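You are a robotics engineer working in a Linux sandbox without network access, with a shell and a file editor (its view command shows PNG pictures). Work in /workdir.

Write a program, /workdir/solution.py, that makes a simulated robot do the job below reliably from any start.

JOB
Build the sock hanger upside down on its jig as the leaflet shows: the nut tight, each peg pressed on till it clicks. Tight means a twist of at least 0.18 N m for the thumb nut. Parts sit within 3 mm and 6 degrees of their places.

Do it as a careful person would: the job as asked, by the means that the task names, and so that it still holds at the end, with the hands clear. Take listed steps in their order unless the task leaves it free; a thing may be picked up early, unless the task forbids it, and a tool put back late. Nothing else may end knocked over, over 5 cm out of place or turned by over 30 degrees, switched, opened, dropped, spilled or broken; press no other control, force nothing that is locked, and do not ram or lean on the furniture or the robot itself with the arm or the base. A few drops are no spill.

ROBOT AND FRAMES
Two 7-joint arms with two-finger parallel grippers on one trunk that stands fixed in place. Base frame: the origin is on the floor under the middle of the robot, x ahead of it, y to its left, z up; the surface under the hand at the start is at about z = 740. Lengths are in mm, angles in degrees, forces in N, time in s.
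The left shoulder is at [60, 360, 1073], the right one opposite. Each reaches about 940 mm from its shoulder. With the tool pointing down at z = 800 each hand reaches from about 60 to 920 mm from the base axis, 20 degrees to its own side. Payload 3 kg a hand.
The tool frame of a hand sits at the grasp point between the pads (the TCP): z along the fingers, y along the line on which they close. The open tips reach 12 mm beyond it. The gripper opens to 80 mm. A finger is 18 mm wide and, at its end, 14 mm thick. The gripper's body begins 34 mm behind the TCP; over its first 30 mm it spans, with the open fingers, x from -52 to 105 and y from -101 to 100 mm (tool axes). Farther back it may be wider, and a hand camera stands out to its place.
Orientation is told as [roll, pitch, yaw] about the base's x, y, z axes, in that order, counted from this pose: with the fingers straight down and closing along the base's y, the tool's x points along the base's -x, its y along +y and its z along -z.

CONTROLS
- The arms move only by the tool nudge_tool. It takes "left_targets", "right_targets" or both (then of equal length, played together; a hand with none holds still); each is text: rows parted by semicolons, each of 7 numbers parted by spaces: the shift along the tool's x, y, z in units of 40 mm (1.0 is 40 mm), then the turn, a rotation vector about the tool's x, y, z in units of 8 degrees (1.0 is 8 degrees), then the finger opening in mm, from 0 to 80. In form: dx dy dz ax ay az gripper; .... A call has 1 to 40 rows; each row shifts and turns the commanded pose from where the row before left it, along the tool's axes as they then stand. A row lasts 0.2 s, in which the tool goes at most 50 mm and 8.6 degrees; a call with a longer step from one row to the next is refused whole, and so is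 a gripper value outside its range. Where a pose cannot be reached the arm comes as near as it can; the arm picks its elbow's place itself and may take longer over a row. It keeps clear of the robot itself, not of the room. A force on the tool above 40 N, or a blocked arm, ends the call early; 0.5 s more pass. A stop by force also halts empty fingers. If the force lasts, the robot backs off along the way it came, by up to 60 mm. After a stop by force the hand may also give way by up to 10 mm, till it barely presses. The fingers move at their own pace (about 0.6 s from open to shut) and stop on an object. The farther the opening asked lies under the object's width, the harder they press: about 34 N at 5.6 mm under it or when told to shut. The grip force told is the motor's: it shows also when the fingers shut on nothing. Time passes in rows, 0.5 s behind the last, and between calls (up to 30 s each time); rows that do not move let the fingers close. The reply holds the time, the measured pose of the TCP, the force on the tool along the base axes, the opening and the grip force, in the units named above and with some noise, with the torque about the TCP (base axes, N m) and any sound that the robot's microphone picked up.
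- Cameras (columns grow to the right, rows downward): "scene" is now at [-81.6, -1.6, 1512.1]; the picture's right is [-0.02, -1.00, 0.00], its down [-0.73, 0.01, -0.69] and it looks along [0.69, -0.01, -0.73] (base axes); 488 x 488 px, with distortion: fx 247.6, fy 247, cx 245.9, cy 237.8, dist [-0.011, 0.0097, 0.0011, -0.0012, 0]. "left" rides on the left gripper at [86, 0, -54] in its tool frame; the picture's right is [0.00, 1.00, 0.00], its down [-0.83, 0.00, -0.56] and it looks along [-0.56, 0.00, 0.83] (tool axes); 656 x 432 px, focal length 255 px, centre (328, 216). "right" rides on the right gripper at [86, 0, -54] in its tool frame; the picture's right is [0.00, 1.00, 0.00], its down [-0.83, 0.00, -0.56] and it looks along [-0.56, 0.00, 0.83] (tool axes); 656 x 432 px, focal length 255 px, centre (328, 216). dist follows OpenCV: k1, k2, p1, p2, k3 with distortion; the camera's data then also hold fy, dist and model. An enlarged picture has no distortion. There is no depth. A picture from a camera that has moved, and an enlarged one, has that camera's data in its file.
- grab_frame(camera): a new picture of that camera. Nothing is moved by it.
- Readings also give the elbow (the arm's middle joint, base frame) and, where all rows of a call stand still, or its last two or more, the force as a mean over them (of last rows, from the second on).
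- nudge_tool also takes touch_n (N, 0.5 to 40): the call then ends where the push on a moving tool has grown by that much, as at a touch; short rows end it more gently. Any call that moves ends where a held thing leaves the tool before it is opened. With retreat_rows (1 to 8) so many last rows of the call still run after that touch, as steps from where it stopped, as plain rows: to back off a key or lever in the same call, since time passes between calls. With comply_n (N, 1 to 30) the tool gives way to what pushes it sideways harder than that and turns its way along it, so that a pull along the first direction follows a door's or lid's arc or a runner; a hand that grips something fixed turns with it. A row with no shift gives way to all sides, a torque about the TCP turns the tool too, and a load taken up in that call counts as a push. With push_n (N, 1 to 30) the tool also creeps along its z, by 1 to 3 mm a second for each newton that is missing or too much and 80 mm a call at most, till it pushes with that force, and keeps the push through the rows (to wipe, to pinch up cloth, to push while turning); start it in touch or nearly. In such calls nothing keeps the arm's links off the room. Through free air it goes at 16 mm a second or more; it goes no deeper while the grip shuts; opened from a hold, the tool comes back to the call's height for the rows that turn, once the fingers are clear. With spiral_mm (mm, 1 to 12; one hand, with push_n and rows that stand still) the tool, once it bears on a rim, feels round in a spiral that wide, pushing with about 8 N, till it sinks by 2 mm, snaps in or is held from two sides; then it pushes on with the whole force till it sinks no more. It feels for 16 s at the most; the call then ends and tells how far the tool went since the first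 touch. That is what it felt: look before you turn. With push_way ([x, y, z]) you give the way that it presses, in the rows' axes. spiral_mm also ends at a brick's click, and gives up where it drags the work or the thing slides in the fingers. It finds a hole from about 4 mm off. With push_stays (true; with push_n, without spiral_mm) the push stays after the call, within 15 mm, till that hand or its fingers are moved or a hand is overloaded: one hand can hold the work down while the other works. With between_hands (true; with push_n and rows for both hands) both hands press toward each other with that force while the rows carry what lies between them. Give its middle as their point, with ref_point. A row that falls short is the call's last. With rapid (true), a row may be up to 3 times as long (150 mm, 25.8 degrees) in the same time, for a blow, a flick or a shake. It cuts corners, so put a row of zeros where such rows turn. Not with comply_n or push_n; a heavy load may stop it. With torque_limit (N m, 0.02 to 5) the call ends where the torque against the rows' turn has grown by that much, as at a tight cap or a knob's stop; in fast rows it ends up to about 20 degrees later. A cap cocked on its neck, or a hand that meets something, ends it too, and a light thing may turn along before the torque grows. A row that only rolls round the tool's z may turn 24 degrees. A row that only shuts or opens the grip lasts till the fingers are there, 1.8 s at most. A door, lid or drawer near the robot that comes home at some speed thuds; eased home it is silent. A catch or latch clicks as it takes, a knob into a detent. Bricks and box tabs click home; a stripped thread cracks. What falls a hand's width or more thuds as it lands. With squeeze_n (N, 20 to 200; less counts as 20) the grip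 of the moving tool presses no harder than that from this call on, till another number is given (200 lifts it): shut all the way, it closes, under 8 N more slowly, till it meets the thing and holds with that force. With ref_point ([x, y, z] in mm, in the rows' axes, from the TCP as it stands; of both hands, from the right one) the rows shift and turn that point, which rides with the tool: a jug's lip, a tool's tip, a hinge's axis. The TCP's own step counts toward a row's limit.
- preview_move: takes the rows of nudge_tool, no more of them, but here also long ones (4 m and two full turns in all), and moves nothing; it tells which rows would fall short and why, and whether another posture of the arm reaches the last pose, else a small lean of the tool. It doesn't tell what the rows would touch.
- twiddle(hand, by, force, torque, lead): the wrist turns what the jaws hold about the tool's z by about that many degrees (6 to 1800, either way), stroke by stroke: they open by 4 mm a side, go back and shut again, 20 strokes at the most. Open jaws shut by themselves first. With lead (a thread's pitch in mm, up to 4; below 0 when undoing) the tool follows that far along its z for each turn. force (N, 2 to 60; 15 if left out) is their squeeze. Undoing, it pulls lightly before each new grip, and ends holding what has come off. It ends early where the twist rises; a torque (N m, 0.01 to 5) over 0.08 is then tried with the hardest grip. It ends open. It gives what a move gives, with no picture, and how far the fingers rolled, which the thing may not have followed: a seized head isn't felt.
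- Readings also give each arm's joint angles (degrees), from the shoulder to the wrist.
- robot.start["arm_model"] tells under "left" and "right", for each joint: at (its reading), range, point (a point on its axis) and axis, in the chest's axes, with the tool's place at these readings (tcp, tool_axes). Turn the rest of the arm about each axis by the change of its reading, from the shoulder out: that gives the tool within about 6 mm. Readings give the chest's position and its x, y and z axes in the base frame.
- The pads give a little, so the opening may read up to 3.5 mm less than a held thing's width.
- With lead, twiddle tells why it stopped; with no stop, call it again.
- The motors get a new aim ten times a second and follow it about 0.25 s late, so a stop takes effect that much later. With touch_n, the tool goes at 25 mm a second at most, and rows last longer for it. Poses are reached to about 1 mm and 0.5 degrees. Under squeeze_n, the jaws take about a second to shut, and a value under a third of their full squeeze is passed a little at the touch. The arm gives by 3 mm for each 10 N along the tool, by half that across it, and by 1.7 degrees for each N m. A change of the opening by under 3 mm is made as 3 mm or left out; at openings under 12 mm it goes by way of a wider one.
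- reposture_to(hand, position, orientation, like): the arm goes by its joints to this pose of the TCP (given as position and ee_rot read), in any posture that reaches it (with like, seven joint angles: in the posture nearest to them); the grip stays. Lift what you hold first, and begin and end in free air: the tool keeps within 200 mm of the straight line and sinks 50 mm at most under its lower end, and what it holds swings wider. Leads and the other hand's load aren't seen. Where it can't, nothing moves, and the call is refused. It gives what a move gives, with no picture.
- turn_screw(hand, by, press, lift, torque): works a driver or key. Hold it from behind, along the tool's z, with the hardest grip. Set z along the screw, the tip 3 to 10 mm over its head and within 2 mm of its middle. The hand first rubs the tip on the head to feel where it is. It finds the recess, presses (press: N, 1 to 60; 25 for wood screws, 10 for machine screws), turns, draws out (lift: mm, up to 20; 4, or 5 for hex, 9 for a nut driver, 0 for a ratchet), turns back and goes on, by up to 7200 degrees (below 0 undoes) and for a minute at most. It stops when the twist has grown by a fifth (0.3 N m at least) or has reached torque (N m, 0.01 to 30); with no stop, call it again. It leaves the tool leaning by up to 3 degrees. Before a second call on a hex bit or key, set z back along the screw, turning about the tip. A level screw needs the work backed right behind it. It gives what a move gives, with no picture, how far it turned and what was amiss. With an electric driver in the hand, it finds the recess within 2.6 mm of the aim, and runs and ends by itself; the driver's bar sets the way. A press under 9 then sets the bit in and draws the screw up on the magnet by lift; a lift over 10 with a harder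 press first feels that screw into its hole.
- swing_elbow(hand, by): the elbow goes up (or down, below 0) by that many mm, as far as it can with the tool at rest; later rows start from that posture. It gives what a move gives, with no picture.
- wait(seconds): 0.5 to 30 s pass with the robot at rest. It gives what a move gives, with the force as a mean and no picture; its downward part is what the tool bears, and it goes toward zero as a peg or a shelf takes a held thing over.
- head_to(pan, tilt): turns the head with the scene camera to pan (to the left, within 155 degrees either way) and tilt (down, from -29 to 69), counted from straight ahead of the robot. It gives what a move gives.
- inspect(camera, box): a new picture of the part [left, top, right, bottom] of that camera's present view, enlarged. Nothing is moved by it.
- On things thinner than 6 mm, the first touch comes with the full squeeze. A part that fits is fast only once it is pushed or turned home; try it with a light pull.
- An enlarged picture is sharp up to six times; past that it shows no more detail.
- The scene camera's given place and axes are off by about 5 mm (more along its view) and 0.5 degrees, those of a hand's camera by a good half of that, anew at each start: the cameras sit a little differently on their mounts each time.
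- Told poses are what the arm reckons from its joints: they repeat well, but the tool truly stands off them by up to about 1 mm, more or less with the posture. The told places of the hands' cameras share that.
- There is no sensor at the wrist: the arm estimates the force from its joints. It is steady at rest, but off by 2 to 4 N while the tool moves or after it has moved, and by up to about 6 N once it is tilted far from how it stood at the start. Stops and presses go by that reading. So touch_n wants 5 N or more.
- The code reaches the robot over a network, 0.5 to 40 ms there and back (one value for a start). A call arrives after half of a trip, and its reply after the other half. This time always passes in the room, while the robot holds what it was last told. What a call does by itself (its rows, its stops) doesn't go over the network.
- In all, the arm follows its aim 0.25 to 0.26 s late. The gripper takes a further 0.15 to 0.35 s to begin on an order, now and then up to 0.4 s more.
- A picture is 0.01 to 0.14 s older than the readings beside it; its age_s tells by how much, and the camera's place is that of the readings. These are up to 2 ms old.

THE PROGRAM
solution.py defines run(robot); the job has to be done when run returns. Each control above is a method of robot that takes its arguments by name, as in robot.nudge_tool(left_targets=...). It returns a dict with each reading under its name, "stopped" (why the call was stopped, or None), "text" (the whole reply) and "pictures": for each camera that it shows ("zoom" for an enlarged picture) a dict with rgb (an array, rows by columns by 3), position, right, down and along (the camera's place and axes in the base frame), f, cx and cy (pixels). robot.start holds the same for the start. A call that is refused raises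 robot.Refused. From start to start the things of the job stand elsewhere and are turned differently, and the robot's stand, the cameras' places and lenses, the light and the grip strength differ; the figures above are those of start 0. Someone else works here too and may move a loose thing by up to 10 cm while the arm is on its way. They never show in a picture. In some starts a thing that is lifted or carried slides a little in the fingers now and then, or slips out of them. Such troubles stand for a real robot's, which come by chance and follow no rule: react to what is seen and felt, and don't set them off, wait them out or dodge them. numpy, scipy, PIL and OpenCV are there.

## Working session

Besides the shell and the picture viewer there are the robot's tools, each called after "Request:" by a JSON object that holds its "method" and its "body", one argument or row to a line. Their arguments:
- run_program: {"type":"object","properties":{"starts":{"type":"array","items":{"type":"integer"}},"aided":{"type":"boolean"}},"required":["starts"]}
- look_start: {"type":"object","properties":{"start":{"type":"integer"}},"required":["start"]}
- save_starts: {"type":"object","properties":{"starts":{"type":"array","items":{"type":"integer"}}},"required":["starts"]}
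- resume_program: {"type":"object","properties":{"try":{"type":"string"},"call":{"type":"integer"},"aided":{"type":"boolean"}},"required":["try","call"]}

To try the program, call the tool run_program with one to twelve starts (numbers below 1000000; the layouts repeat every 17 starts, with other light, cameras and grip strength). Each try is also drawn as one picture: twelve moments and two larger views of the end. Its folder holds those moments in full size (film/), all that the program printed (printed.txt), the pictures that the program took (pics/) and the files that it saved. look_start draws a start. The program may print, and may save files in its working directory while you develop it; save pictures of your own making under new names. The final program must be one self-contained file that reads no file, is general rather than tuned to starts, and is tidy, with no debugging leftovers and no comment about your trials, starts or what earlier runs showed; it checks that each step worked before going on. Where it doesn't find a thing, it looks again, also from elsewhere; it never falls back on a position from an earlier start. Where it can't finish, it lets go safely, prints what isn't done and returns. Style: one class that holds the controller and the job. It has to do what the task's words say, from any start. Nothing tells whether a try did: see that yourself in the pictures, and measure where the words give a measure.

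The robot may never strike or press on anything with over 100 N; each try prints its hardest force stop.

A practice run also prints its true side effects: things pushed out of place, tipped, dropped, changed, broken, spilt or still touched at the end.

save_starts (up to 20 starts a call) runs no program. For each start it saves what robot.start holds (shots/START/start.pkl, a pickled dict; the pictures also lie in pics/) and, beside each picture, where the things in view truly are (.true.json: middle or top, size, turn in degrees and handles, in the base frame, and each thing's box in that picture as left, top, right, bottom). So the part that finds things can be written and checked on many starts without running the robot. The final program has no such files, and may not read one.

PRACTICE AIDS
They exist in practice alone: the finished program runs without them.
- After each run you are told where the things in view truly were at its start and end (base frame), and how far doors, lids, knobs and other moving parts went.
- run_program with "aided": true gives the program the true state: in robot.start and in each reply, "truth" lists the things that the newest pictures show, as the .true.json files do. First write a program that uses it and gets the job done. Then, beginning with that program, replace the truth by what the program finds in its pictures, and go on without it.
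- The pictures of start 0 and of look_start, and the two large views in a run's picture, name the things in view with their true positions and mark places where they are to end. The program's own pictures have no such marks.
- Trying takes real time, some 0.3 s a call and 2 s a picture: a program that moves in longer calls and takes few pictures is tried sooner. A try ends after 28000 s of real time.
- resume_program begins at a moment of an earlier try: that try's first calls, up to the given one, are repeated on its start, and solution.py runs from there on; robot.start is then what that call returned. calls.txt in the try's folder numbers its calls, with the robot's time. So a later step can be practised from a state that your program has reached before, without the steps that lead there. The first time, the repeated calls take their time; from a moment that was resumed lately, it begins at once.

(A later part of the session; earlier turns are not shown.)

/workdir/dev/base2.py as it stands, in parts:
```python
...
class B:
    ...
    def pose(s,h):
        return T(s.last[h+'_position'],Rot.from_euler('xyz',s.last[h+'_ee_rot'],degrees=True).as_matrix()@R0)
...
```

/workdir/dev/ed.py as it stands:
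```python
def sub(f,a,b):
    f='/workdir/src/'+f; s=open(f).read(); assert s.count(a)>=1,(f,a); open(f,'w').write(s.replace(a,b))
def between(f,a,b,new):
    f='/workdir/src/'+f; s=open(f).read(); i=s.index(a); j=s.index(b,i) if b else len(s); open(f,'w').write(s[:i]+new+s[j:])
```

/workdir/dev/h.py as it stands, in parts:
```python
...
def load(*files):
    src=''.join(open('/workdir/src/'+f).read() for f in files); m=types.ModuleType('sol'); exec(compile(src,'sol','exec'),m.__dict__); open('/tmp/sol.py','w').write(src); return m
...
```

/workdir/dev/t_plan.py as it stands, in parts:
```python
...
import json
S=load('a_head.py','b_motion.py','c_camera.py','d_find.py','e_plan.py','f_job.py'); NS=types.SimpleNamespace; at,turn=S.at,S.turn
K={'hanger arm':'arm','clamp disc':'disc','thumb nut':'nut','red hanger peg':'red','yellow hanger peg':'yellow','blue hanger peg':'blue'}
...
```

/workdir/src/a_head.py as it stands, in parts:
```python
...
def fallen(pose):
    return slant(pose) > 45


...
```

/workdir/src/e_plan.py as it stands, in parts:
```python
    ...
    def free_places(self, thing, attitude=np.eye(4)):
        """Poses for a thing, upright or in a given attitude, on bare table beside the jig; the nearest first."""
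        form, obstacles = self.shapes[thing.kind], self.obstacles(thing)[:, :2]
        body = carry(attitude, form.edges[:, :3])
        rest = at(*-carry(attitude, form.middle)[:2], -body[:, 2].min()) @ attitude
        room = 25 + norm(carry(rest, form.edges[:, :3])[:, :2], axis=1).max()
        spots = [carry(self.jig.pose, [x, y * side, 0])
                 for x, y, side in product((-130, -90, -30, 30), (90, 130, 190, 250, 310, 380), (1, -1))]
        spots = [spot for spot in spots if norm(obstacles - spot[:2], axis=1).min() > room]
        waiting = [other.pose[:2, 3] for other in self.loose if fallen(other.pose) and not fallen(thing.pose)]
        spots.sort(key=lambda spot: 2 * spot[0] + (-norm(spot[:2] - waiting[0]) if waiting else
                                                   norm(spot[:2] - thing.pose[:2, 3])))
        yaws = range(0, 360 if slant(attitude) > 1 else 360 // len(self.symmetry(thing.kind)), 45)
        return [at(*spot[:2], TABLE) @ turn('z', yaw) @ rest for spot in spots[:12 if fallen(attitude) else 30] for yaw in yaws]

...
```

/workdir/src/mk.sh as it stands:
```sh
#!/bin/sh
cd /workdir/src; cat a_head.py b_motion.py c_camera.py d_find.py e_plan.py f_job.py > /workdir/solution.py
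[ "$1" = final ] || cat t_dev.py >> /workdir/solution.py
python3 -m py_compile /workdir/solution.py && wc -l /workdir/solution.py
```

```bash
cd /workdir/dev; python3 tr.py 034_start4 | cut -c1-400; grep -E "PLAN|SETDOWN|!! move|survey|DRAG" ../runs/034_start4/trace.txt | cut -c1-250 | head -32
```

```text
034_start4 S 
[13]red R12 l-0.4 S DOWN R0 l-0.1 S DOWN R48 !![69]the red peg slipped out of the fingers S L25 p[86]2.7/0/q0.92 !![87]the red peg slipped out of the fingers S L25 p[107]2.6/0/q0.94 h[111]5.9/2/q0.85 l1.4 S DOWN R0 l6.4 click(23N -0.3,-0.2,-0.3) 
[162]yel R19 l5.9 click(18N -0.1,-0.0,-0.5) 
[191]yel R15 l6.2 click(14N -0.8,0.1,0.1) 
[223]yel R0 l1.3 S DOWN R25 l0.2 S DOWN R43 m[289]2.6/1/q0.83 l7.4 click(15N -0.1,0.4,1.0) m[305]4.9/1/q0.87 m[306]0.4/3/q0.99 
[306]yel R33 !![318]the blue peg slipped out of the fingers S R33 l-0.5 S DOWN R19 h[371]2.7/0/q0.91 l-0.1 S DOWN R51 l1.0 S DOWN R51 l0.2 S DOWN R26 l6.0 click(15N -0.2,0.3,-0.3) m[476]3.4/2/q0.90 
[477]blu R40 m[490]2.2/1/q0.90 l5.9 click(17N -0.7,-0.6,-0.1) m[507]2.0/1/q0.92 
[508]blu L0 m[523]2.0/1/q0.83 l5.3 click(15N -0.0,0.3,-0.5) 
[539]blu R48 l0.5 S DOWN R0 l6.4 click(26N -0.3,0.1,-0.5) 
[594]blu L25 l1.1 S DOWN L0 l5.9 click(15N -0.6,0.2,-0.3)
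[12] survey 700 -320 ['board 701 -319 739 y85 s0 q0.94', 'red 691 -307 756 y97 s74 q0.76', 'yellow 684 -258 749 y-94 s0 q0.82', 'yellow 719 -381 749 y-95 s0 q0.71', 'yellow 749 -298 746 y60 s90 q0.67', 'yellow 709 -380 760 y-34 s95 q0.51', 'blue 637 
[13] PLAN red right cost 5.7 [691.0, -308.0, 756.0] -> [648.0, -123.0, 746.0] grasp [9.0, -1.0, 39.0] lean 12 open 23.73998126023929
[36] survey 648 -123 ['blue 637 -274 750 y48 s96 q0.84', 'red 648 -122 750 y82 s95 q0.75', 'yellow 685 -258 749 y-94 s0 q0.82', 'blue 729 -262 749 y-93 s0 q0.94']
[36] SETDOWN [648.0, -122.9, 746.2][51.6, -63.1, 72.8]
[36] PLAN red right cost 1.4 [648.0, -122.0, 750.0] -> [648.0, -82.0, 750.0] grasp [-8.0, 0.0, 49.0] lean 0 open 22.800000000998665
[59] survey 648 -82 ['red 648 -82 750 y82 s95 q0.76']
[59] SETDOWN [648.1, -82.1, 750.3][79.7, 69.5, -71.8]
[59] PLAN red right cost 4.5 [648.0, -83.0, 750.0] -> [641.0, -110.0, 741.0] grasp [-11.0, 0.0, 49.0] lean 48 open 22.800000000840782
[69] !! move the red peg slipped out of the fingers
[77] survey 643 -168 ['yellow 749 -298 746 y60 s90 q0.67', 'board 701 -320 739 y85 s0 q0.76', 'red 599 -166 746 y170 s90 q0.80', 'yellow 684 -258 749 y-94 s0 q0.82', 'blue 637 -275 750 y48 s95 q0.90', 'blue 728 -261 749 y-93 s0 q0.87']
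[77] PLAN red left cost 4.1 [600.0, -166.0, 746.0] -> [644.0, -150.0, 740.0] grasp [-0.0, 11.0, 43.0] lean 25 open 23.65600000139559
[87] !! move the red peg slipped out of the fingers
[97] survey 608 -121 ['red 591 -219 746 y169 s89 q0.81', 'yellow 684 -258 749 y-94 s0 q0.79', 'blue 637 -274 750 y48 s95 q0.89']
[97] PLAN red left cost 2.4 [591.0, -220.0, 746.0] -> [644.0, -150.0, 740.0] grasp [-0.0, 11.0, 43.0] lean 25 open 23.65600000066342
[133] survey 644 -150 ['red 643 -152 739 y92 s0 q0.80', 'yellow 684 -258 749 y-94 s0 q0.81', 'blue 637 -275 750 y48 s95 q0.90', 'blue 728 -261 749 y-93 s0 q0.89']
[133] SETDOWN [644.3, -150.4, 740.0][0.0, 0.0, 90.0]
[133] PLAN red right cost 1.7 [643.0, -152.0, 740.0] -> [774.0, -20.0, 852.0] grasp [0.0, 0.0, 52.0] lean 0 open 22.8
[162] PLAN yellow right cost 9.4 [719.0, -382.0, 750.0] -> [848.0, -20.0, 826.0] grasp [0.0, 0.0, 57.0] lean 19 open 22.8
[191] PLAN yellow right cost 8.1 [685.0, -258.0, 750.0] -> [774.0, 53.0, 826.0] grasp [0.0, 0.0, 57.0] lean 15 open 22.8
[223] PLAN yellow right cost 2.0 [749.0, -299.0, 747.0] -> [619.0, -136.0, 747.0] grasp [-0.0, 8.0, 50.0] lean 0 open 22.200000001076965
[251] survey 619 -136 ['yellow 616 -134 746 y60 s89 q0.77', 'blue 637 -275 750 y48 s95 q0.91', 'blue 728 -261 749 y-93 s0 q0.83']
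[251] SETDOWN [619.4, -136.1, 746.5][80.9, 46.8, 46.8]
[251] PLAN yellow right cost 11.1 [616.0, -135.0, 747.0] -> [644.0, -110.0, 740.0] grasp [-0.0, 11.0, 43.0] lean 25 open 23.656000000058285
[276] survey 644 -110 ['blue 637 -275 750 y48 s95 q0.91', 'yellow 644 -110 740 y179 s0 q0.68']
[276] SETDOWN [644.2, -110.4, 740.0][0.0, 0.0, 180.0]
[276] PLAN yellow right cost 5.2 [645.0, -110.0, 740.0] -> [773.0, -94.0, 826.0] grasp [0.0, 0.0, 52.0] lean 43 open 22.8
[306] PLAN blue right cost 4.0 [675.0, -378.0, 750.0] -> [643.0, 290.0, 740.0] grasp [0.0, 0.0, 52.0] lean 33 open 22.8
[318] !! move the blue peg slipped out of the fingers
[327] survey 644 290 ['blue 674 320 750 y-134 s96 q0.90']
[327] PLAN blue right cost 4.4 [724.0, -322.0, 750.0] -> [643.0, 290.0, 740.0] grasp [0.0, 0.0, 52.0] lean 33 open 22.8
[357] survey 643 290 ['blue 643 290 739 y-135 s0 q0.97', 'blue 674 320 750 y-134 s96 q0.90']
[357] SETDOWN [643.2, 289.6, 740.0][-0.0, -0.0, -135.0]
```

```bash
cd /workdir/runs/034_start4; for r in 64,69 82,87 312,319; do awk -v a=${r%,*} -v b=${r#*,} '{n=substr($1,2)+0; if(n>=a && n<=b) print}' trace.txt | grep -E "move|picked" | cut -c1-150; echo; done; cd /workdir/dev; python3 - <<'E'
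import pickle
d=pickle.load(open('/workdir/runs/034_start4/log.pkl','rb'))
for i in (69,87,318):
    n,kw,r=d['log'][i-1]; h='left' if 'left_targets' in kw else 'right'
    print(i,len(kw[h+'_targets'].split(';')),r[h+'_position'],r[h+'_ee_rot'],r[h+'_grip_width'],r['stopped'],r.get('heard'))
E
```

```text
[64]   move r 723.0 [641.7, -132.0, 772.0] [-0.1, -0.3, 0.2]   F [-4.2, 0.6, 0.3] w 22.8  q [-8, 44, 24, 111, 69, 31, 44]
[65]   move r 725.0 [642.0, -131.6, 755.2] [0.2, 0.1, -0.6] 6  F [-3.0, 1.1, 0.0] w 22.8  q [-8, 46, 24, 110, 70, 31, 42]
[66]   move r 726.1 [642.1, -131.7, 755.1]    F [-4.1, 2.3, -0.6] w 11.2  q [-8, 47, 24, 110, 69, 31, 43]
[67]   move r 727.4 [642.2, -132.0, 770.3] [0.1, -0.3, -0.8]   F [-5.6, -0.7, 1.1] w 11.2  q [-8, 44, 24, 111, 69, 32, 44]
[67]  picked [0.0, 0.3, -0.4][-0.1, 0.0, -0.0] 0.92
[68]   move r 728.5 [642.3, -133.0, 898.8] [0.1, -1.0, 0.2]   F [-2.1, 0.6, 0.0] w 11.3  q [-8, 27, 24, 118, 65, 39, 57]
[69] !! move the red peg slipped out of the fingers

[83]   move l 762.0 [607.0, -121.2, 773.6] [-0.4, -0.2, 0.3]   F [-2.6, 0.2, -1.5] w 23.3  q [12, 58, 32, 90, -6, 28, -67]
[84]   move l 763.9 [607.7, -121.5, 757.0] [0.3, -0.5, -0.3] 6  F [-1.7, -0.8, -1.1] w 23.3  q [12, 60, 31, 89, -6, 26, -67]
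[85]   move l 765.0 [607.7, -121.4, 757.0]    F [-1.6, -0.8, -1.1] w 11.6  q [12, 60, 31, 89, -6, 27, -67]
[86]   move l 766.3 [608.5, -121.2, 772.6] [0.8, 0.2, -0.4]   F [-2.0, -0.4, -2.6] w 11.6  q [12, 58, 32, 90, -6, 28, -67]
[86]  picked [-0.4, -0.0, 2.7][-0.0, -0.3, 0.0] 0.92
[87] !! move the red peg slipped out of the fingers

[312]   move r 1118.0 [675.5, -377.9, 802.2] [0.4, 0.0, 0.2] 6  F [-2.7, 2.4, 2.0] w 21.5  q [4, 38, -13, 108, 58, 51, 48]
[313]   move r 1119.2 [675.5, -377.8, 802.3]    F [-2.8, 1.4, 2.3] w 11.5  q [4, 38, -13, 108, 58, 50, 49]
[314]   move r 1120.5 [675.0, -378.0, 818.4] [-0.5, -0.2, 0.1]   F [-2.5, -0.1, -0.1] w 11.5  q [5, 36, -14, 109, 57, 51, 50]
[314]  picked [0.2, -0.3, 0.0][-0.0, 0.0, 0.4] 0.97
[315]   move r 1121.8 [675.6, -376.3, 984.3] [0.6, 1.7, 0.6]   F [-3.0, 2.0, 0.9] w 11.5  q [7, 19, -18, 110, 44, 62, 64]
[317]   move r 1138.7 [644.9, 288.6, 984.2] [1.6, -1.2, 0.5]   F [-1.8, -0.3, 0.8] w 11.5  q [34, 56, 24, 59, -31, 36, -163]
[318] !! move the blue peg slipped out of the fingers
[319]   move r 1141.3 [643.7, 289.9, 860.1]    F [-2.6, 0.8, 0.4] w 10.0  q [36, 68, 20, 56, -34, 28, -161]

69 23 [642.8, -168.0, 916.9] [7.6, 21.9, -78.3] 0.0 stopped in row 6 (right hand): the held thing left the tool; the commanded pose is now the measured one thud
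87 3 [607.8, -120.8, 901.4] [0.3, -25.1, -99.4] 0.0 stopped in row 3 (left hand): the held thing left the tool; the commanded pose is now the measured one None
318 8 [643.7, 289.9, 860.1] [0.3, 32.7, -134.2] 0.0 stopped in row 5 (right hand): the held thing left the tool; the commanded pose is now the measured one thud
```

```bash
cd /workdir/dev; python3 - <<'E'
from ed import *
sub('e_plan.py','''spots.sort(key=lambda spot: 2 * spot[0] + (-norm(spot[:2] - waiting[0]) if waiting else
                                                   norm(spot[:2] - thing.pose[:2, 3])))''','''spots.sort(key=lambda spot: 3 * abs(spot[0] - 695) + (-norm(spot[:2] - waiting[0]) if waiting else
                                                              norm(spot[:2] - thing.pose[:2, 3])))''')
sub('e_plan.py','spots[:12 if fallen(attitude) else 30]','spots[:16 if fallen(attitude) else 30]')
E
cd ../src; ./mk.sh; cd ../dev; export OMP_NUM_THREADS=1; (timeout 560 python3 t_plan.py 1 7 | cut -c1-260 > /tmp/p1.txt; timeout 500 python3 t_lie.py 2 30 > /tmp/p3.txt &  timeout 500 python3 t_lie.py 1 30 > /tmp/p2.txt; wait); cat /tmp/p1.txt; cat /tmp/p2.txt /tmp/p3.txt | grep -c "ok$"; cat /tmp/p2.txt /tmp/p3.txt | grep -v "ok$" | cut -c1-200;  cat /tmp/p2.txt /tmp/p3.txt | grep -oE "(LAY|STAND)\[ ?[0-9]{2}" | tr -d ' ' | sort | uniq -c | tr '\n' ' '
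```

```text
1432 /workdir/solution.py
1 8s aR12/0:6 aL0/-22:6 aL20/-22:8 aL38/-22:4 RELAY aL0/-22:2 dL20/19:4 nL33/16:4 rR0/57:4 yR19/57:8 yR15/57:8 yR0/57:4 yR0/57:3 bR40/52:6 bR33/52:6 bR0/52:2 bR0/52:1
7 22s aR33/-22:5 aL0/-22:4 aL20/-22:10 aL27/-22:3 RELAY aL0/-22:2 dL33/20:5 DRAG[ 0. 70.]10/4 nL10/15:3 rR0/57:4 yR19/57:8 yR15/57:8 yR0/57:4 yR0/57:4 bR40/52:6 bR33/52:6 bR0/52:2 bR0/52:1
57
14 3 [ 892. -328.]  9s R15>15:3 STAND[685. 170.] R19>19:5 STAND[645. 230.] R0>0:2 STAND[685. 110.] R26>26:5 STAND[645.  70.] R0>0:1 STAND[ 685. -150.] no way was found to take the yellow peg
8 6 [688. -84.]  31s L0>0:1 STAND[685. 360.] no way was found to take the blue peg
6 6 [820. -87.]  2s R40>40:7 STAND[685. 230.] no way was found to take the blue peg
      1 LAY[62       3 LAY[65       1 LAY[66       3 LAY[67       2 LAY[69       7 LAY[70      22 LAY[71       1 LAY[74      14 STAND[64      80 STAND[68       3 STAND[74 
```

Request:
{"method": "run_program", "body": {
  "starts": [6,7,8,10,11,12,14,15,16,18,20,26],
  "aided": true
}}

```text
start 6: the program ran to its end; ended at 1083 s after 630 calls; force stops 1, the hardest at 40 N; side effects: none; picture: runs/035_start6/film.png
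truly, at the start (base frame, mm): hanger arm middle [629.0, 213.0, 749.0], turned -88.0 degrees; hanger arm middle [715.0, 179.0, 749.0], turned -85.0 degrees; hanger arm middle [755.0, 240.0, 749.0], turned -88.0 degrees; hanger arm middle [809.0, 154.0, 749.0], turned -94.0 degrees; clamp disc middle [845.0, 331.0, 746.0], turned -116.0 degrees; yellow hanger peg middle [787.0, -182.0, 779.0], turned -122.0 degrees; blue hanger peg middle [793.0, -256.0, 779.0], turned -122.0 degrees; yellow hanger peg middle [739.0, -259.0, 779.0], turned -122.0 degrees; blue hanger peg middle [824.0, -205.0, 779.0], turned -122.0 degrees; yellow hanger peg middle [761.0, -307.0, 779.0], turned -122.0 degrees; blue hanger peg middle [771.0, -208.0, 779.0], turned -122.0 degrees; yellow hanger peg middle [808.0, -231.0, 779.0], turned -122.0 degrees; blue hanger peg middle [724.0, -284.0, 779.0], turned -122.0 degrees; thumb nut middle [879.0, 121.0, 746.0], turned -60.0 degrees; red hanger peg middle [755.0, -233.0, 779.0], turned -122.0 degrees; hanger hub middle [775.0, -20.0, 806.0], turned -90.0 degrees
truly, at the end (base frame, mm): hanger arm middle [774.0, -88.0, 825.0], turned -91.0 degrees; hanger arm middle [844.0, -20.0, 825.0], turned -1.0 degrees; hanger arm middle [775.0, 50.0, 825.0], turned 90.0 degrees; hanger arm middle [706.0, -18.0, 825.0], turned 179.0 degrees; clamp disc middle [776.0, -19.0, 832.0], turned -140.0 degrees; yellow hanger peg middle [701.0, -18.0, 855.0], turned 179.0 degrees; blue hanger peg middle [775.0, 99.0, 855.0], turned -91.0 degrees; yellow hanger peg middle [849.0, -20.0, 855.0], turned 0.0 degrees; blue hanger peg middle [657.0, -17.0, 855.0], turned 179.0 degrees; yellow hanger peg middle [775.0, 55.0, 855.0], turned 90.0 degrees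; blue hanger peg middle [773.0, -137.0, 855.0], turned -92.0 degrees; yellow hanger peg middle [774.0, -93.0, 855.0], turned -91.0 degrees; blue hanger peg middle [893.0, -21.0, 855.0], turned -1.0 degrees; thumb nut middle [775.0, -19.0, 844.0], turned -80.0 degrees; red hanger peg middle [775.0, -19.0, 881.0], turned -90.0 degrees
Trouble: the arm is not where it was seen
The hanger is built.

start 7: the program ran to its end; ended at 1133 s after 631 calls; force stops 0; side effects: none; picture: runs/035_start7/film.png
truly, at the start (base frame, mm): hanger arm middle [621.0, 212.0, 749.0], turned -60.0 degrees; hanger arm middle [699.0, 127.0, 749.0], turned -101.0 degrees; hanger arm middle [744.0, 179.0, 749.0], turned -91.0 degrees; hanger arm middle [815.0, 247.0, 749.0], turned -71.0 degrees; clamp disc middle [915.0, 260.0, 746.0], turned -64.0 degrees; yellow hanger peg middle [703.0, -276.0, 779.0], turned -99.0 degrees; blue hanger peg middle [736.0, -343.0, 779.0], turned -99.0 degrees; yellow hanger peg middle [688.0, -365.0, 779.0], turned -99.0 degrees; blue hanger peg middle [746.0, -284.0, 779.0], turned -99.0 degrees; yellow hanger peg middle [727.0, -402.0, 779.0], turned -99.0 degrees; blue hanger peg middle [698.0, -306.0, 779.0], turned -99.0 degrees; yellow hanger peg middle [741.0, -313.0, 779.0], turned -99.0 degrees; blue hanger peg middle [683.0, -395.0, 779.0], turned -99.0 degrees; thumb nut middle [848.0, 98.0, 746.0], turned -89.0 degrees; red hanger peg middle [693.0, -336.0, 779.0], turned -99.0 degrees; hanger hub middle [775.0, -20.0, 806.0], turned -90.0 degrees
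truly, at the end (base frame, mm): hanger arm middle [775.0, -91.0, 825.0], turned -89.0 degrees; hanger arm middle [705.0, -21.0, 825.0], turned 179.0 degrees; hanger arm middle [844.0, -21.0, 825.0], turned 2.0 degrees; hanger arm middle [774.0, 47.0, 825.0], turned 90.0 degrees; clamp disc middle [775.0, -22.0, 832.0], turned -76.0 degrees; yellow hanger peg middle [700.0, -21.0, 855.0], turned 179.0 degrees; blue hanger peg middle [776.0, -140.0, 855.0], turned -89.0 degrees; yellow hanger peg middle [849.0, -20.0, 855.0], turned -178.0 degrees; blue hanger peg middle [656.0, -21.0, 855.0], turned 0.0 degrees; yellow hanger peg middle [774.0, 52.0, 855.0], turned 90.0 degrees; blue hanger peg middle [774.0, 96.0, 855.0], turned 90.0 degrees; yellow hanger peg middle [775.0, -96.0, 855.0], turned -89.0 degrees; thumb nut middle [775.0, -22.0, 844.0], turned -155.0 degrees; red hanger peg middle [775.0, -22.0, 881.0], turned -90.0 degrees; peg board middle [714.0, -339.0, 749.0], turned -99.0 degrees
Trouble: the blue peg slipped out of the fingers
Trouble: the blue peg slipped out of the fingers
The hanger is built.

start 8: the program ran to its end; ended at 920 s after 523 calls; force stops 0; side effects: none; picture: runs/035_start8/film.png
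truly, at the start (base frame, mm): hanger arm middle [652.0, 173.0, 749.0], turned -71.0 degrees; hanger arm middle [712.0, 191.0, 749.0], turned -98.0 degrees; hanger arm middle [762.0, 217.0, 749.0], turned -94.0 degrees; hanger arm middle [825.0, 275.0, 749.0], turned -88.0 degrees; clamp disc middle [768.0, 332.0, 746.0], turned -77.0 degrees; yellow hanger peg middle [605.0, -160.0, 779.0], turned -87.0 degrees; blue hanger peg middle [652.0, -218.0, 779.0], turned -87.0 degrees; yellow hanger peg middle [610.0, -250.0, 779.0], turned -87.0 degrees; blue hanger peg middle [649.0, -158.0, 779.0], turned -87.0 degrees; yellow hanger peg middle [655.0, -278.0, 779.0], turned -87.0 degrees; blue hanger peg middle [607.0, -190.0, 779.0], turned -87.0 degrees; yellow hanger peg middle [651.0, -188.0, 779.0], turned -87.0 degrees; blue hanger peg middle [611.0, -280.0, 779.0], turned -87.0 degrees; thumb nut middle [863.0, 173.0, 746.0], turned -71.0 degrees; red hanger peg middle [608.0, -220.0, 779.0], turned -87.0 degrees; peg board middle [630.0, -219.0, 749.0], turned -87.0 degrees
truly, at the end (base frame, mm): hanger arm middle [775.0, -90.0, 825.0], turned -89.0 degrees; hanger arm middle [844.0, -20.0, 825.0], turned 1.0 degrees; hanger arm middle [706.0, -20.0, 825.0], turned 179.0 degrees; hanger arm middle [774.0, 48.0, 825.0], turned 91.0 degrees; clamp disc middle [775.0, -20.0, 832.0], turned -108.0 degrees; yellow hanger peg middle [774.0, 53.0, 855.0], turned -87.0 degrees; blue hanger peg middle [776.0, -139.0, 855.0], turned -89.0 degrees; yellow hanger peg middle [849.0, -20.0, 855.0], turned 1.0 degrees; blue hanger peg middle [656.0, -19.0, 855.0], turned 179.0 degrees; yellow hanger peg middle [775.0, -95.0, 855.0], turned 92.0 degrees; blue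 hanger peg middle [774.0, 97.0, 855.0], turned -89.0 degrees; yellow hanger peg middle [701.0, -20.0, 855.0], turned 179.0 degrees; blue hanger peg middle [893.0, -19.0, 855.0], turned -179.0 degrees; thumb nut middle [775.0, -21.0, 844.0], turned -125.0 degrees; red hanger peg middle [775.0, -21.0, 881.0], turned -91.0 degrees; peg board middle [629.0, -219.0, 749.0], turned -87.0 degrees
The hanger is built.

start 10: the program ran to its end; ended at 925 s after 518 calls; force stops 0; side effects: none; picture: runs/035_start10/film.png
truly, at the start (base frame, mm): hanger arm middle [638.0, 189.0, 749.0], turned -108.0 degrees; hanger arm middle [699.0, 267.0, 749.0], turned -83.0 degrees; hanger arm middle [741.0, 250.0, 749.0], turned -93.0 degrees; hanger arm middle [806.0, 248.0, 749.0], turned -107.0 degrees; clamp disc middle [910.0, 281.0, 746.0], turned -77.0 degrees; yellow hanger peg middle [789.0, -269.0, 779.0], turned -89.0 degrees; blue hanger peg middle [834.0, -328.0, 779.0], turned -89.0 degrees; yellow hanger peg middle [791.0, -359.0, 779.0], turned -89.0 degrees; blue hanger peg middle [833.0, -268.0, 779.0], turned -89.0 degrees; yellow hanger peg middle [836.0, -388.0, 779.0], turned -89.0 degrees; blue hanger peg middle [790.0, -299.0, 779.0], turned -89.0 degrees; yellow hanger peg middle [834.0, -298.0, 779.0], turned -89.0 degrees; blue hanger peg middle [792.0, -389.0, 779.0], turned -89.0 degrees; thumb nut middle [811.0, 136.0, 746.0], turned -67.0 degrees; red hanger peg middle [790.0, -329.0, 779.0], turned -89.0 degrees; hanger hub middle [775.0, -20.0, 806.0], turned -90.0 degrees
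truly, at the end (base frame, mm): hanger arm middle [775.0, -90.0, 825.0], turned -89.0 degrees; hanger arm middle [843.0, -21.0, 825.0], turned 1.0 degrees; hanger arm middle [705.0, -21.0, 825.0], turned 180.0 degrees; hanger arm middle [775.0, 48.0, 825.0], turned 90.0 degrees; clamp disc middle [774.0, -22.0, 832.0], turned -77.0 degrees; yellow hanger peg middle [775.0, 53.0, 856.0], turned 89.0 degrees; blue hanger peg middle [775.0, 97.0, 855.0], turned -90.0 degrees; yellow hanger peg middle [848.0, -20.0, 855.0], turned 2.0 degrees; blue hanger peg middle [656.0, -20.0, 855.0], turned 180.0 degrees; yellow hanger peg middle [700.0, -21.0, 855.0], turned 0.0 degrees; blue hanger peg middle [775.0, -139.0, 855.0], turned -89.0 degrees; yellow hanger peg middle [775.0, -95.0, 855.0], turned -89.0 degrees; thumb nut middle [775.0, -21.0, 844.0], turned -29.0 degrees; red hanger peg middle [775.0, -21.0, 881.0], turned -91.0 degrees
The hanger is built.

start 11: the program ran to its end; ended at 1066 s after 600 calls; force stops 0; side effects: none; picture: runs/035_start11/film.png
truly, at the start (base frame, mm): hanger arm middle [620.0, 220.0, 749.0], turned -64.0 degrees; hanger arm middle [679.0, 221.0, 749.0], turned -90.0 degrees; hanger arm middle [728.0, 173.0, 749.0], turned -104.0 degrees; hanger arm middle [801.0, 286.0, 749.0], turned -117.0 degrees; clamp disc middle [890.0, 292.0, 746.0], turned -73.0 degrees; yellow hanger peg middle [707.0, -288.0, 779.0], turned -87.0 degrees; blue hanger peg middle [753.0, -346.0, 779.0], turned -87.0 degrees; yellow hanger peg middle [711.0, -378.0, 779.0], turned -87.0 degrees; blue hanger peg middle [750.0, -286.0, 779.0], turned -87.0 degrees; yellow hanger peg middle [756.0, -405.0, 779.0], turned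 -87.0 degrees; blue hanger peg middle [708.0, -318.0, 779.0], turned -87.0 degrees; yellow hanger peg middle [752.0, -316.0, 779.0], turned -87.0 degrees; blue hanger peg middle [712.0, -408.0, 779.0], turned -87.0 degrees; thumb nut middle [805.0, 134.0, 746.0], turned -57.0 degrees; red hanger peg middle [709.0, -348.0, 779.0], turned -87.0 degrees; peg board middle [731.0, -347.0, 749.0], turned -87.0 degrees
truly, at the end (base frame, mm): hanger arm middle [775.0, -89.0, 825.0], turned -90.0 degrees; hanger arm middle [844.0, -22.0, 825.0], turned -1.0 degrees; hanger arm middle [706.0, -19.0, 825.0], turned 179.0 degrees; hanger arm middle [776.0, 48.0, 825.0], turned 90.0 degrees; clamp disc middle [775.0, -21.0, 832.0], turned -110.0 degrees; yellow hanger peg middle [701.0, -19.0, 855.0], turned -1.0 degrees; blue hanger peg middle [775.0, -138.0, 855.0], turned -88.0 degrees; yellow hanger peg middle [776.0, 53.0, 855.0], turned -90.0 degrees; blue hanger peg middle [893.0, -23.0, 855.0], turned -1.0 degrees; yellow hanger peg middle [849.0, -22.0, 855.0], turned 179.0 degrees; blue hanger peg middle [776.0, 97.0, 855.0], turned 90.0 degrees; yellow hanger peg middle [775.0, -94.0, 855.0], turned 91.0 degrees; blue hanger peg middle [657.0, -18.0, 855.0], turned 179.0 degrees; thumb nut middle [775.0, -21.0, 844.0], turned 10.0 degrees; red hanger peg middle [775.0, -21.0, 881.0], turned -92.0 degrees; peg board middle [732.0, -347.0, 749.0], turned -87.0 degrees
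Trouble: the blue peg slipped out of the fingers
Trouble: the blue peg did not go home
The hanger is built.

start 12: the program ran to its end; ended at 871 s after 481 calls; force stops 1, the hardest at 40 N; side effects: none; picture: runs/035_start12/film.png
truly, at the start (base frame, mm): hanger arm middle [626.0, 217.0, 749.0], turned -84.0 degrees; hanger arm middle [696.0, 266.0, 749.0], turned -79.0 degrees; hanger arm middle [745.0, 199.0, 749.0], turned -87.0 degrees; hanger arm middle [792.0, 246.0, 749.0], turned -79.0 degrees; clamp disc middle [860.0, 324.0, 746.0], turned -99.0 degrees; yellow hanger peg middle [718.0, -228.0, 779.0], turned -81.0 degrees; blue hanger peg middle [771.0, -280.0, 779.0], turned -81.0 degrees; yellow hanger peg middle [733.0, -317.0, 779.0], turned -81.0 degrees; blue hanger peg middle [761.0, -221.0, 779.0], turned -81.0 degrees; yellow hanger peg middle [781.0, -339.0, 779.0], turned -81.0 degrees; blue hanger peg middle [723.0, -258.0, 779.0], turned -81.0 degrees; yellow hanger peg middle [766.0, -250.0, 779.0], turned -81.0 degrees; blue hanger peg middle [738.0, -346.0, 779.0], turned -81.0 degrees; thumb nut middle [909.0, 208.0, 746.0], turned -86.0 degrees; red hanger peg middle [728.0, -287.0, 779.0], turned -81.0 degrees; hanger hub middle [775.0, -20.0, 806.0], turned -90.0 degrees
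truly, at the end (base frame, mm): hanger arm middle [776.0, -89.0, 825.0], turned -89.0 degrees; hanger arm middle [775.0, 49.0, 825.0], turned 90.0 degrees; hanger arm middle [844.0, -20.0, 825.0], turned 0.0 degrees; hanger arm middle [707.0, -19.0, 825.0], turned 180.0 degrees; clamp disc middle [775.0, -19.0, 832.0], turned -128.0 degrees; yellow hanger peg middle [701.0, -19.0, 855.0], turned -2.0 degrees; blue hanger peg middle [775.0, 98.0, 855.0], turned -90.0 degrees; yellow hanger peg middle [849.0, -20.0, 855.0], turned -1.0 degrees; blue hanger peg middle [777.0, -138.0, 855.0], turned -89.0 degrees; yellow hanger peg middle [775.0, 54.0, 855.0], turned 92.0 degrees; blue hanger peg middle [657.0, -19.0, 855.0], turned 0.0 degrees; yellow hanger peg middle [776.0, -94.0, 855.0], turned -88.0 degrees; blue hanger peg middle [893.0, -20.0, 855.0], turned 180.0 degrees; thumb nut middle [775.0, -20.0, 844.0], turned -125.0 degrees; red hanger peg middle [775.0, -20.0, 881.0], turned 90.0 degrees
The hanger is built.

start 14: the program ran to its end; ended at 963 s after 561 calls; force stops 1, the hardest at 40 N; side effects: none; picture: runs/035_start14/film.png
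truly, at the start (base frame, mm): hanger arm middle [599.0, 230.0, 749.0], turned -89.0 degrees; hanger arm middle [703.0, 181.0, 749.0], turned -75.0 degrees; hanger arm middle [759.0, 256.0, 749.0], turned -89.0 degrees; hanger arm middle [822.0, 205.0, 749.0], turned -91.0 degrees; clamp disc middle [877.0, 279.0, 746.0], turned -87.0 degrees; yellow hanger peg middle [794.0, -284.0, 779.0], turned -67.0 degrees; blue hanger peg middle [858.0, -322.0, 779.0], turned -67.0 degrees; yellow hanger peg middle [829.0, -366.0, 779.0], turned -67.0 degrees; blue hanger peg middle [834.0, -266.0, 779.0], turned -67.0 degrees; yellow hanger peg middle [881.0, -377.0, 779.0], turned -67.0 degrees; blue hanger peg middle [806.0, -311.0, 779.0], turned -67.0 degrees; yellow hanger peg middle [846.0, -294.0, 779.0], turned -67.0 degrees; blue hanger peg middle [841.0, -394.0, 779.0], turned -67.0 degrees; thumb nut middle [901.0, 177.0, 746.0], turned -112.0 degrees; red hanger peg middle [817.0, -339.0, 779.0], turned -67.0 degrees; hanger hub middle [775.0, -20.0, 806.0], turned -90.0 degrees
truly, at the end (base frame, mm): hanger arm middle [775.0, -90.0, 825.0], turned -90.0 degrees; hanger arm middle [706.0, -20.0, 825.0], turned 180.0 degrees; hanger arm middle [774.0, 48.0, 825.0], turned 91.0 degrees; hanger arm middle [844.0, -21.0, 825.0], turned 0.0 degrees; clamp disc middle [775.0, -20.0, 832.0], turned 61.0 degrees; yellow hanger peg middle [774.0, 53.0, 855.0], turned 90.0 degrees; blue hanger peg middle [657.0, -20.0, 855.0], turned 0.0 degrees; yellow hanger peg middle [849.0, -21.0, 855.0], turned -1.0 degrees; blue hanger peg middle [893.0, -21.0, 855.0], turned 0.0 degrees; yellow hanger peg middle [701.0, -20.0, 855.0], turned 1.0 degrees; blue hanger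 peg middle [773.0, 98.0, 855.0], turned 90.0 degrees; yellow hanger peg middle [775.0, -95.0, 855.0], turned 91.0 degrees; blue hanger peg middle [775.0, -139.0, 855.0], turned 91.0 degrees; thumb nut middle [775.0, -20.0, 844.0], turned -152.0 degrees; red hanger peg middle [775.0, -20.0, 881.0], turned 90.0 degrees
Trouble: the arm is not where it was seen
Trouble: the disc cannot be brought to its seat as it is held
Trouble: the right arm was stopped: stopped in row 1 (right hand): the force on the tool passed its limit at 40 N (the readings are from after the stop); the commanded pose is now the measured one
The hanger is built.

start 15: the program ran to its end; ended at 519 s after 367 calls; force stops 0; side effects: none; picture: runs/035_start15/film.png
truly, at the start (base frame, mm): hanger arm middle [606.0, 111.0, 749.0], turned -71.0 degrees; hanger arm middle [696.0, 246.0, 749.0], turned -85.0 degrees; hanger arm middle [743.0, 162.0, 749.0], turned -92.0 degrees; hanger arm middle [817.0, 218.0, 749.0], turned -105.0 degrees; clamp disc middle [891.0, 285.0, 746.0], turned -95.0 degrees; yellow hanger peg middle [654.0, -185.0, 779.0], turned -82.0 degrees; blue hanger peg middle [706.0, -238.0, 779.0], turned -82.0 degrees; yellow hanger peg middle [666.0, -274.0, 779.0], turned -82.0 degrees; blue hanger peg middle [698.0, -179.0, 779.0], turned -82.0 degrees; yellow hanger peg middle [714.0, -297.0, 779.0], turned -82.0 degrees; blue hanger peg middle [658.0, -214.0, 779.0], turned -82.0 degrees; yellow hanger peg middle [702.0, -208.0, 779.0], turned -82.0 degrees; blue hanger peg middle [670.0, -303.0, 779.0], turned -82.0 degrees; thumb nut middle [884.0, 136.0, 746.0], turned -67.0 degrees; red hanger peg middle [662.0, -244.0, 779.0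], turned -82.0 degrees; peg board middle [684.0, -241.0, 749.0], turned -82.0 degrees
truly, at the end (base frame, mm): hanger arm middle [774.0, -89.0, 825.0], turned -92.0 degrees; hanger arm middle [845.0, -21.0, 825.0], turned 0.0 degrees; hanger arm middle [707.0, -19.0, 825.0], turned 178.0 degrees; hanger arm middle [776.0, 48.0, 825.0], turned 89.0 degrees; clamp disc middle [776.0, -21.0, 832.0], turned -129.0 degrees; yellow hanger peg middle [654.0, -185.0, 779.0], turned -82.0 degrees; blue hanger peg middle [706.0, -238.0, 779.0], turned -82.0 degrees; yellow hanger peg middle [666.0, -274.0, 779.0], turned -82.0 degrees; blue hanger peg middle [698.0, -179.0, 779.0], turned -82.0 degrees; yellow hanger peg middle [714.0, -297.0, 779.0], turned -82.0 degrees; blue hanger peg middle [658.0, -214.0, 779.0], turned -82.0 degrees; yellow hanger peg middle [702.0, -208.0, 779.0], turned -82.0 degrees; blue hanger peg middle [670.0, -303.0, 779.0], turned -82.0 degrees; thumb nut middle [775.0, -21.0, 851.0], turned -82.0 degrees; red hanger peg middle [662.0, -244.0, 779.0], turned -82.0 degrees; peg board middle [684.0, -241.0, 749.0], turned -82.0 degrees
Trouble: the arm is not where it was seen
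Trouble: the left arm fell short of a pose
Trouble: the left arm fell short of a pose
Trouble: the left arm fell short of a pose
Trouble: the left arm fell short of a pose
Trouble: the left arm fell short of a pose
Stopped: the left arm fell short of a pose
Not done: 1 red peg to fit, 4 yellow peg to fit, 4 blue peg to fit, the nut to tighten

start 16: the program ran to its end; ended at 903 s after 536 calls; force stops 0; side effects: none; picture: runs/035_start16/film.png
truly, at the start (base frame, mm): hanger arm middle [639.0, 142.0, 749.0], turned -62.0 degrees; hanger arm middle [709.0, 244.0, 749.0], turned -99.0 degrees; hanger arm middle [769.0, 232.0, 749.0], turned -90.0 degrees; hanger arm middle [822.0, 234.0, 749.0], turned -93.0 degrees; clamp disc middle [937.0, 257.0, 746.0], turned -95.0 degrees; yellow hanger peg middle [717.0, -252.0, 779.0], turned -104.0 degrees; blue hanger peg middle [745.0, -321.0, 779.0], turned -104.0 degrees; yellow hanger peg middle [695.0, -340.0, 779.0], turned -104.0 degrees; blue hanger peg middle [760.0, -263.0, 779.0], turned -104.0 degrees; yellow hanger peg middle [731.0, -380.0, 779.0], turned -104.0 degrees; blue hanger peg middle [710.0, -282.0, 779.0], turned -104.0 degrees; yellow hanger peg middle [753.0, -292.0, 779.0], turned -104.0 degrees; blue hanger peg middle [688.0, -369.0, 779.0], turned -104.0 degrees; thumb nut middle [870.0, 190.0, 746.0], turned -111.0 degrees; red hanger peg middle [703.0, -311.0, 779.0], turned -104.0 degrees; peg board middle [724.0, -316.0, 749.0], turned -104.0 degrees
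truly, at the end (base frame, mm): hanger arm middle [774.0, -90.0, 825.0], turned -90.0 degrees; hanger arm middle [775.0, 48.0, 825.0], turned 90.0 degrees; hanger arm middle [844.0, -23.0, 825.0], turned -1.0 degrees; hanger arm middle [706.0, -20.0, 825.0], turned 179.0 degrees; clamp disc middle [775.0, -22.0, 832.0], turned -124.0 degrees; yellow hanger peg middle [774.0, -96.0, 855.0], turned -90.0 degrees; blue hanger peg middle [775.0, 97.0, 855.0], turned -89.0 degrees; yellow hanger peg middle [849.0, -23.0, 855.0], turned -1.0 degrees; blue hanger peg middle [657.0, -19.0, 855.0], turned 179.0 degrees; yellow hanger peg middle [775.0, 53.0, 855.0], turned 91.0 degrees; blue hanger peg middle [774.0, -140.0, 855.0], turned -91.0 degrees; yellow hanger peg middle [701.0, -20.0, 856.0], turned 179.0 degrees; thumb nut middle [775.0, -21.0, 844.0], turned 178.0 degrees; red hanger peg middle [775.0, -21.0, 881.0], turned -92.0 degrees; peg board middle [725.0, -316.0, 749.0], turned -107.0 degrees
The hanger is built.

start 18: the program ran to its end; ended at 1465 s after 831 calls; force stops 0; side effects: none; picture: runs/035_start18/film.png
truly, at the start (base frame, mm): hanger arm middle [622.0, 240.0, 749.0], turned -107.0 degrees; hanger arm middle [711.0, 266.0, 749.0], turned -88.0 degrees; hanger arm middle [754.0, 263.0, 749.0], turned -83.0 degrees; hanger arm middle [830.0, 133.0, 749.0], turned -74.0 degrees; clamp disc middle [882.0, 269.0, 746.0], turned -79.0 degrees; yellow hanger peg middle [670.0, -248.0, 779.0], turned -118.0 degrees; blue hanger peg middle [681.0, -322.0, 779.0], turned -118.0 degrees; yellow hanger peg middle [628.0, -328.0, 779.0], turned -118.0 degrees; blue hanger peg middle [709.0, -268.0, 779.0], turned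 -118.0 degrees; yellow hanger peg middle [653.0, -375.0, 779.0], turned -118.0 degrees; blue hanger peg middle [656.0, -275.0, 779.0], turned -118.0 degrees; yellow hanger peg middle [695.0, -295.0, 779.0], turned -118.0 degrees; blue hanger peg middle [614.0, -354.0, 779.0], turned -118.0 degrees; thumb nut middle [903.0, 158.0, 746.0], turned -105.0 degrees; red hanger peg middle [642.0, -301.0, 779.0], turned -118.0 degrees; hanger hub middle [775.0, -20.0, 806.0], turned -90.0 degrees
truly, at the end (base frame, mm): hanger arm middle [774.0, -90.0, 825.0], turned -90.0 degrees; hanger arm middle [844.0, -21.0, 825.0], turned -1.0 degrees; hanger arm middle [776.0, 48.0, 825.0], turned 90.0 degrees; hanger arm middle [706.0, -21.0, 825.0], turned -180.0 degrees; clamp disc middle [775.0, -21.0, 832.0], turned -94.0 degrees; yellow hanger peg middle [701.0, -21.0, 855.0], turned 180.0 degrees; blue hanger peg middle [657.0, -21.0, 855.0], turned 180.0 degrees; yellow hanger peg middle [849.0, -22.0, 855.0], turned 0.0 degrees; blue hanger peg middle [776.0, 97.0, 856.0], turned 89.0 degrees; yellow hanger peg middle [776.0, 53.0, 855.0], turned 89.0 degrees; blue hanger peg middle [774.0, -139.0, 855.0], turned -90.0 degrees; yellow hanger peg middle [774.0, -95.0, 855.0], turned -90.0 degrees; thumb nut middle [775.0, -21.0, 844.0], turned -136.0 degrees; red hanger peg middle [775.0, -21.0, 881.0], turned -90.0 degrees; peg board middle [661.0, -312.0, 749.0], turned -118.0 degrees
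Trouble: the arm is not where it was seen
Trouble: the blue peg is not where it was seen
Trouble: the blue peg did not go home
Trouble: the blue peg did not go home
The hanger is built.

start 20: the program ran to its end; ended at 909 s after 523 calls; force stops 0; side effects: none; picture: runs/035_start20/film.png
truly, at the start (base frame, mm): hanger arm middle [596.0, 201.0, 749.0], turned -88.0 degrees; hanger arm middle [690.0, 219.0, 749.0], turned -112.0 degrees; hanger arm middle [756.0, 215.0, 749.0], turned -91.0 degrees; hanger arm middle [818.0, 247.0, 749.0], turned -88.0 degrees; clamp disc middle [884.0, 309.0, 746.0], turned -68.0 degrees; yellow hanger peg middle [715.0, -245.0, 779.0], turned -58.0 degrees; blue hanger peg middle [784.0, -273.0, 779.0], turned -58.0 degrees; yellow hanger peg middle [763.0, -322.0, 779.0], turned -58.0 degrees; blue hanger peg middle [753.0, -222.0, 779.0], turned -58.0 degrees; yellow hanger peg middle [816.0, -324.0, 779.0], turned -58.0 degrees; blue hanger peg middle [731.0, -271.0, 779.0], turned -58.0 degrees; yellow hanger peg middle [769.0, -248.0, 779.0], turned -58.0 degrees; blue hanger peg middle [778.0, -347.0, 779.0], turned -58.0 degrees; thumb nut middle [902.0, 101.0, 746.0], turned -112.0 degrees; red hanger peg middle [747.0, -296.0, 779.0], turned -58.0 degrees; hanger hub middle [775.0, -20.0, 806.0], turned -90.0 degrees
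truly, at the end (base frame, mm): hanger arm middle [775.0, -91.0, 825.0], turned -90.0 degrees; hanger arm middle [773.0, 48.0, 825.0], turned 91.0 degrees; hanger arm middle [844.0, -21.0, 825.0], turned 1.0 degrees; hanger arm middle [705.0, -21.0, 825.0], turned 179.0 degrees; clamp disc middle [774.0, -21.0, 832.0], turned -98.0 degrees; yellow hanger peg middle [773.0, 53.0, 855.0], turned -86.0 degrees; blue hanger peg middle [772.0, 97.0, 855.0], turned -88.0 degrees; yellow hanger peg middle [849.0, -21.0, 855.0], turned 1.0 degrees; blue hanger peg middle [656.0, -20.0, 855.0], turned -1.0 degrees; yellow hanger peg middle [700.0, -21.0, 855.0], turned -179.0 degrees; blue hanger peg middle [775.0, -140.0, 855.0], turned -89.0 degrees; yellow hanger peg middle [775.0, -96.0, 855.0], turned -89.0 degrees; blue hanger peg middle [892.0, -20.0, 855.0], turned 0.0 degrees; thumb nut middle [775.0, -22.0, 844.0], turned -147.0 degrees; red hanger peg middle [775.0, -22.0, 881.0], turned -92.0 degrees
The hanger is built.

start 26: the program ran to its end; ended at 638 s after 326 calls; force stops 0; side effects: none; picture: runs/035_start26/film.png
truly, at the start (base frame, mm): hanger arm middle [600.0, 192.0, 749.0], turned -97.0 degrees; hanger arm middle [662.0, 140.0, 749.0], turned -81.0 degrees; hanger arm middle [736.0, 207.0, 749.0], turned -100.0 degrees; hanger arm middle [794.0, 291.0, 749.0], turned -103.0 degrees; clamp disc middle [927.0, 295.0, 746.0], turned -119.0 degrees; yellow hanger peg middle [674.0, -240.0, 779.0], turned -118.0 degrees; blue hanger peg middle [684.0, -313.0, 779.0], turned -118.0 degrees; yellow hanger peg middle [631.0, -319.0, 779.0], turned -118.0 degrees; blue hanger peg middle [712.0, -260.0, 779.0],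 turned -118.0 degrees; yellow hanger peg middle [656.0, -366.0, 779.0], turned -118.0 degrees; blue hanger peg middle [659.0, -266.0, 779.0], turned -118.0 degrees; yellow hanger peg middle [698.0, -287.0, 779.0], turned -118.0 degrees; blue hanger peg middle [617.0, -346.0, 779.0], turned -118.0 degrees; thumb nut middle [833.0, 92.0, 746.0], turned -60.0 degrees; red hanger peg middle [645.0, -293.0, 779.0], turned -118.0 degrees
truly, at the end (base frame, mm): hanger arm middle [844.0, -18.0, 825.0], turned 3.0 degrees; hanger arm middle [777.0, -90.0, 825.0], turned -88.0 degrees; hanger arm middle [706.0, -19.0, 825.0], turned 178.0 degrees; hanger arm middle [777.0, 48.0, 825.0], turned 88.0 degrees; clamp disc middle [775.0, -20.0, 832.0], turned -152.0 degrees; yellow hanger peg middle [674.0, -240.0, 779.0], turned -118.0 degrees; blue hanger peg middle [684.0, -313.0, 779.0], turned -118.0 degrees; yellow hanger peg middle [631.0, -319.0, 779.0], turned -118.0 degrees; blue hanger peg middle [712.0, -260.0, 779.0], turned -118.0 degrees; yellow hanger peg middle [656.0, -366.0, 779.0], turned -118.0 degrees; blue hanger peg middle [659.0, -266.0, 779.0], turned -118.0 degrees; yellow hanger peg middle [698.0, -287.0, 779.0], turned -118.0 degrees; blue hanger peg middle [617.0, -346.0, 779.0], turned -118.0 degrees; thumb nut middle [775.0, -21.0, 844.0], turned 12.0 degrees; red hanger peg middle [645.0, -293.0, 779.0], turned -118.0 degrees; peg board middle [665.0, -303.0, 749.0], turned -118.0 degrees
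Trouble: the arm on the jig could not be measured
Trouble: the arm on the jig could not be measured
Trouble: the arm on the jig could not be measured
Trouble: the arm on the jig could not be measured
Trouble: the arm on the jig could not be measured
Stopped: the arm on the jig could not be measured
Not done: 1 red peg to fit, 4 yellow peg to fit, 4 blue peg to fit, the nut to tighten
```

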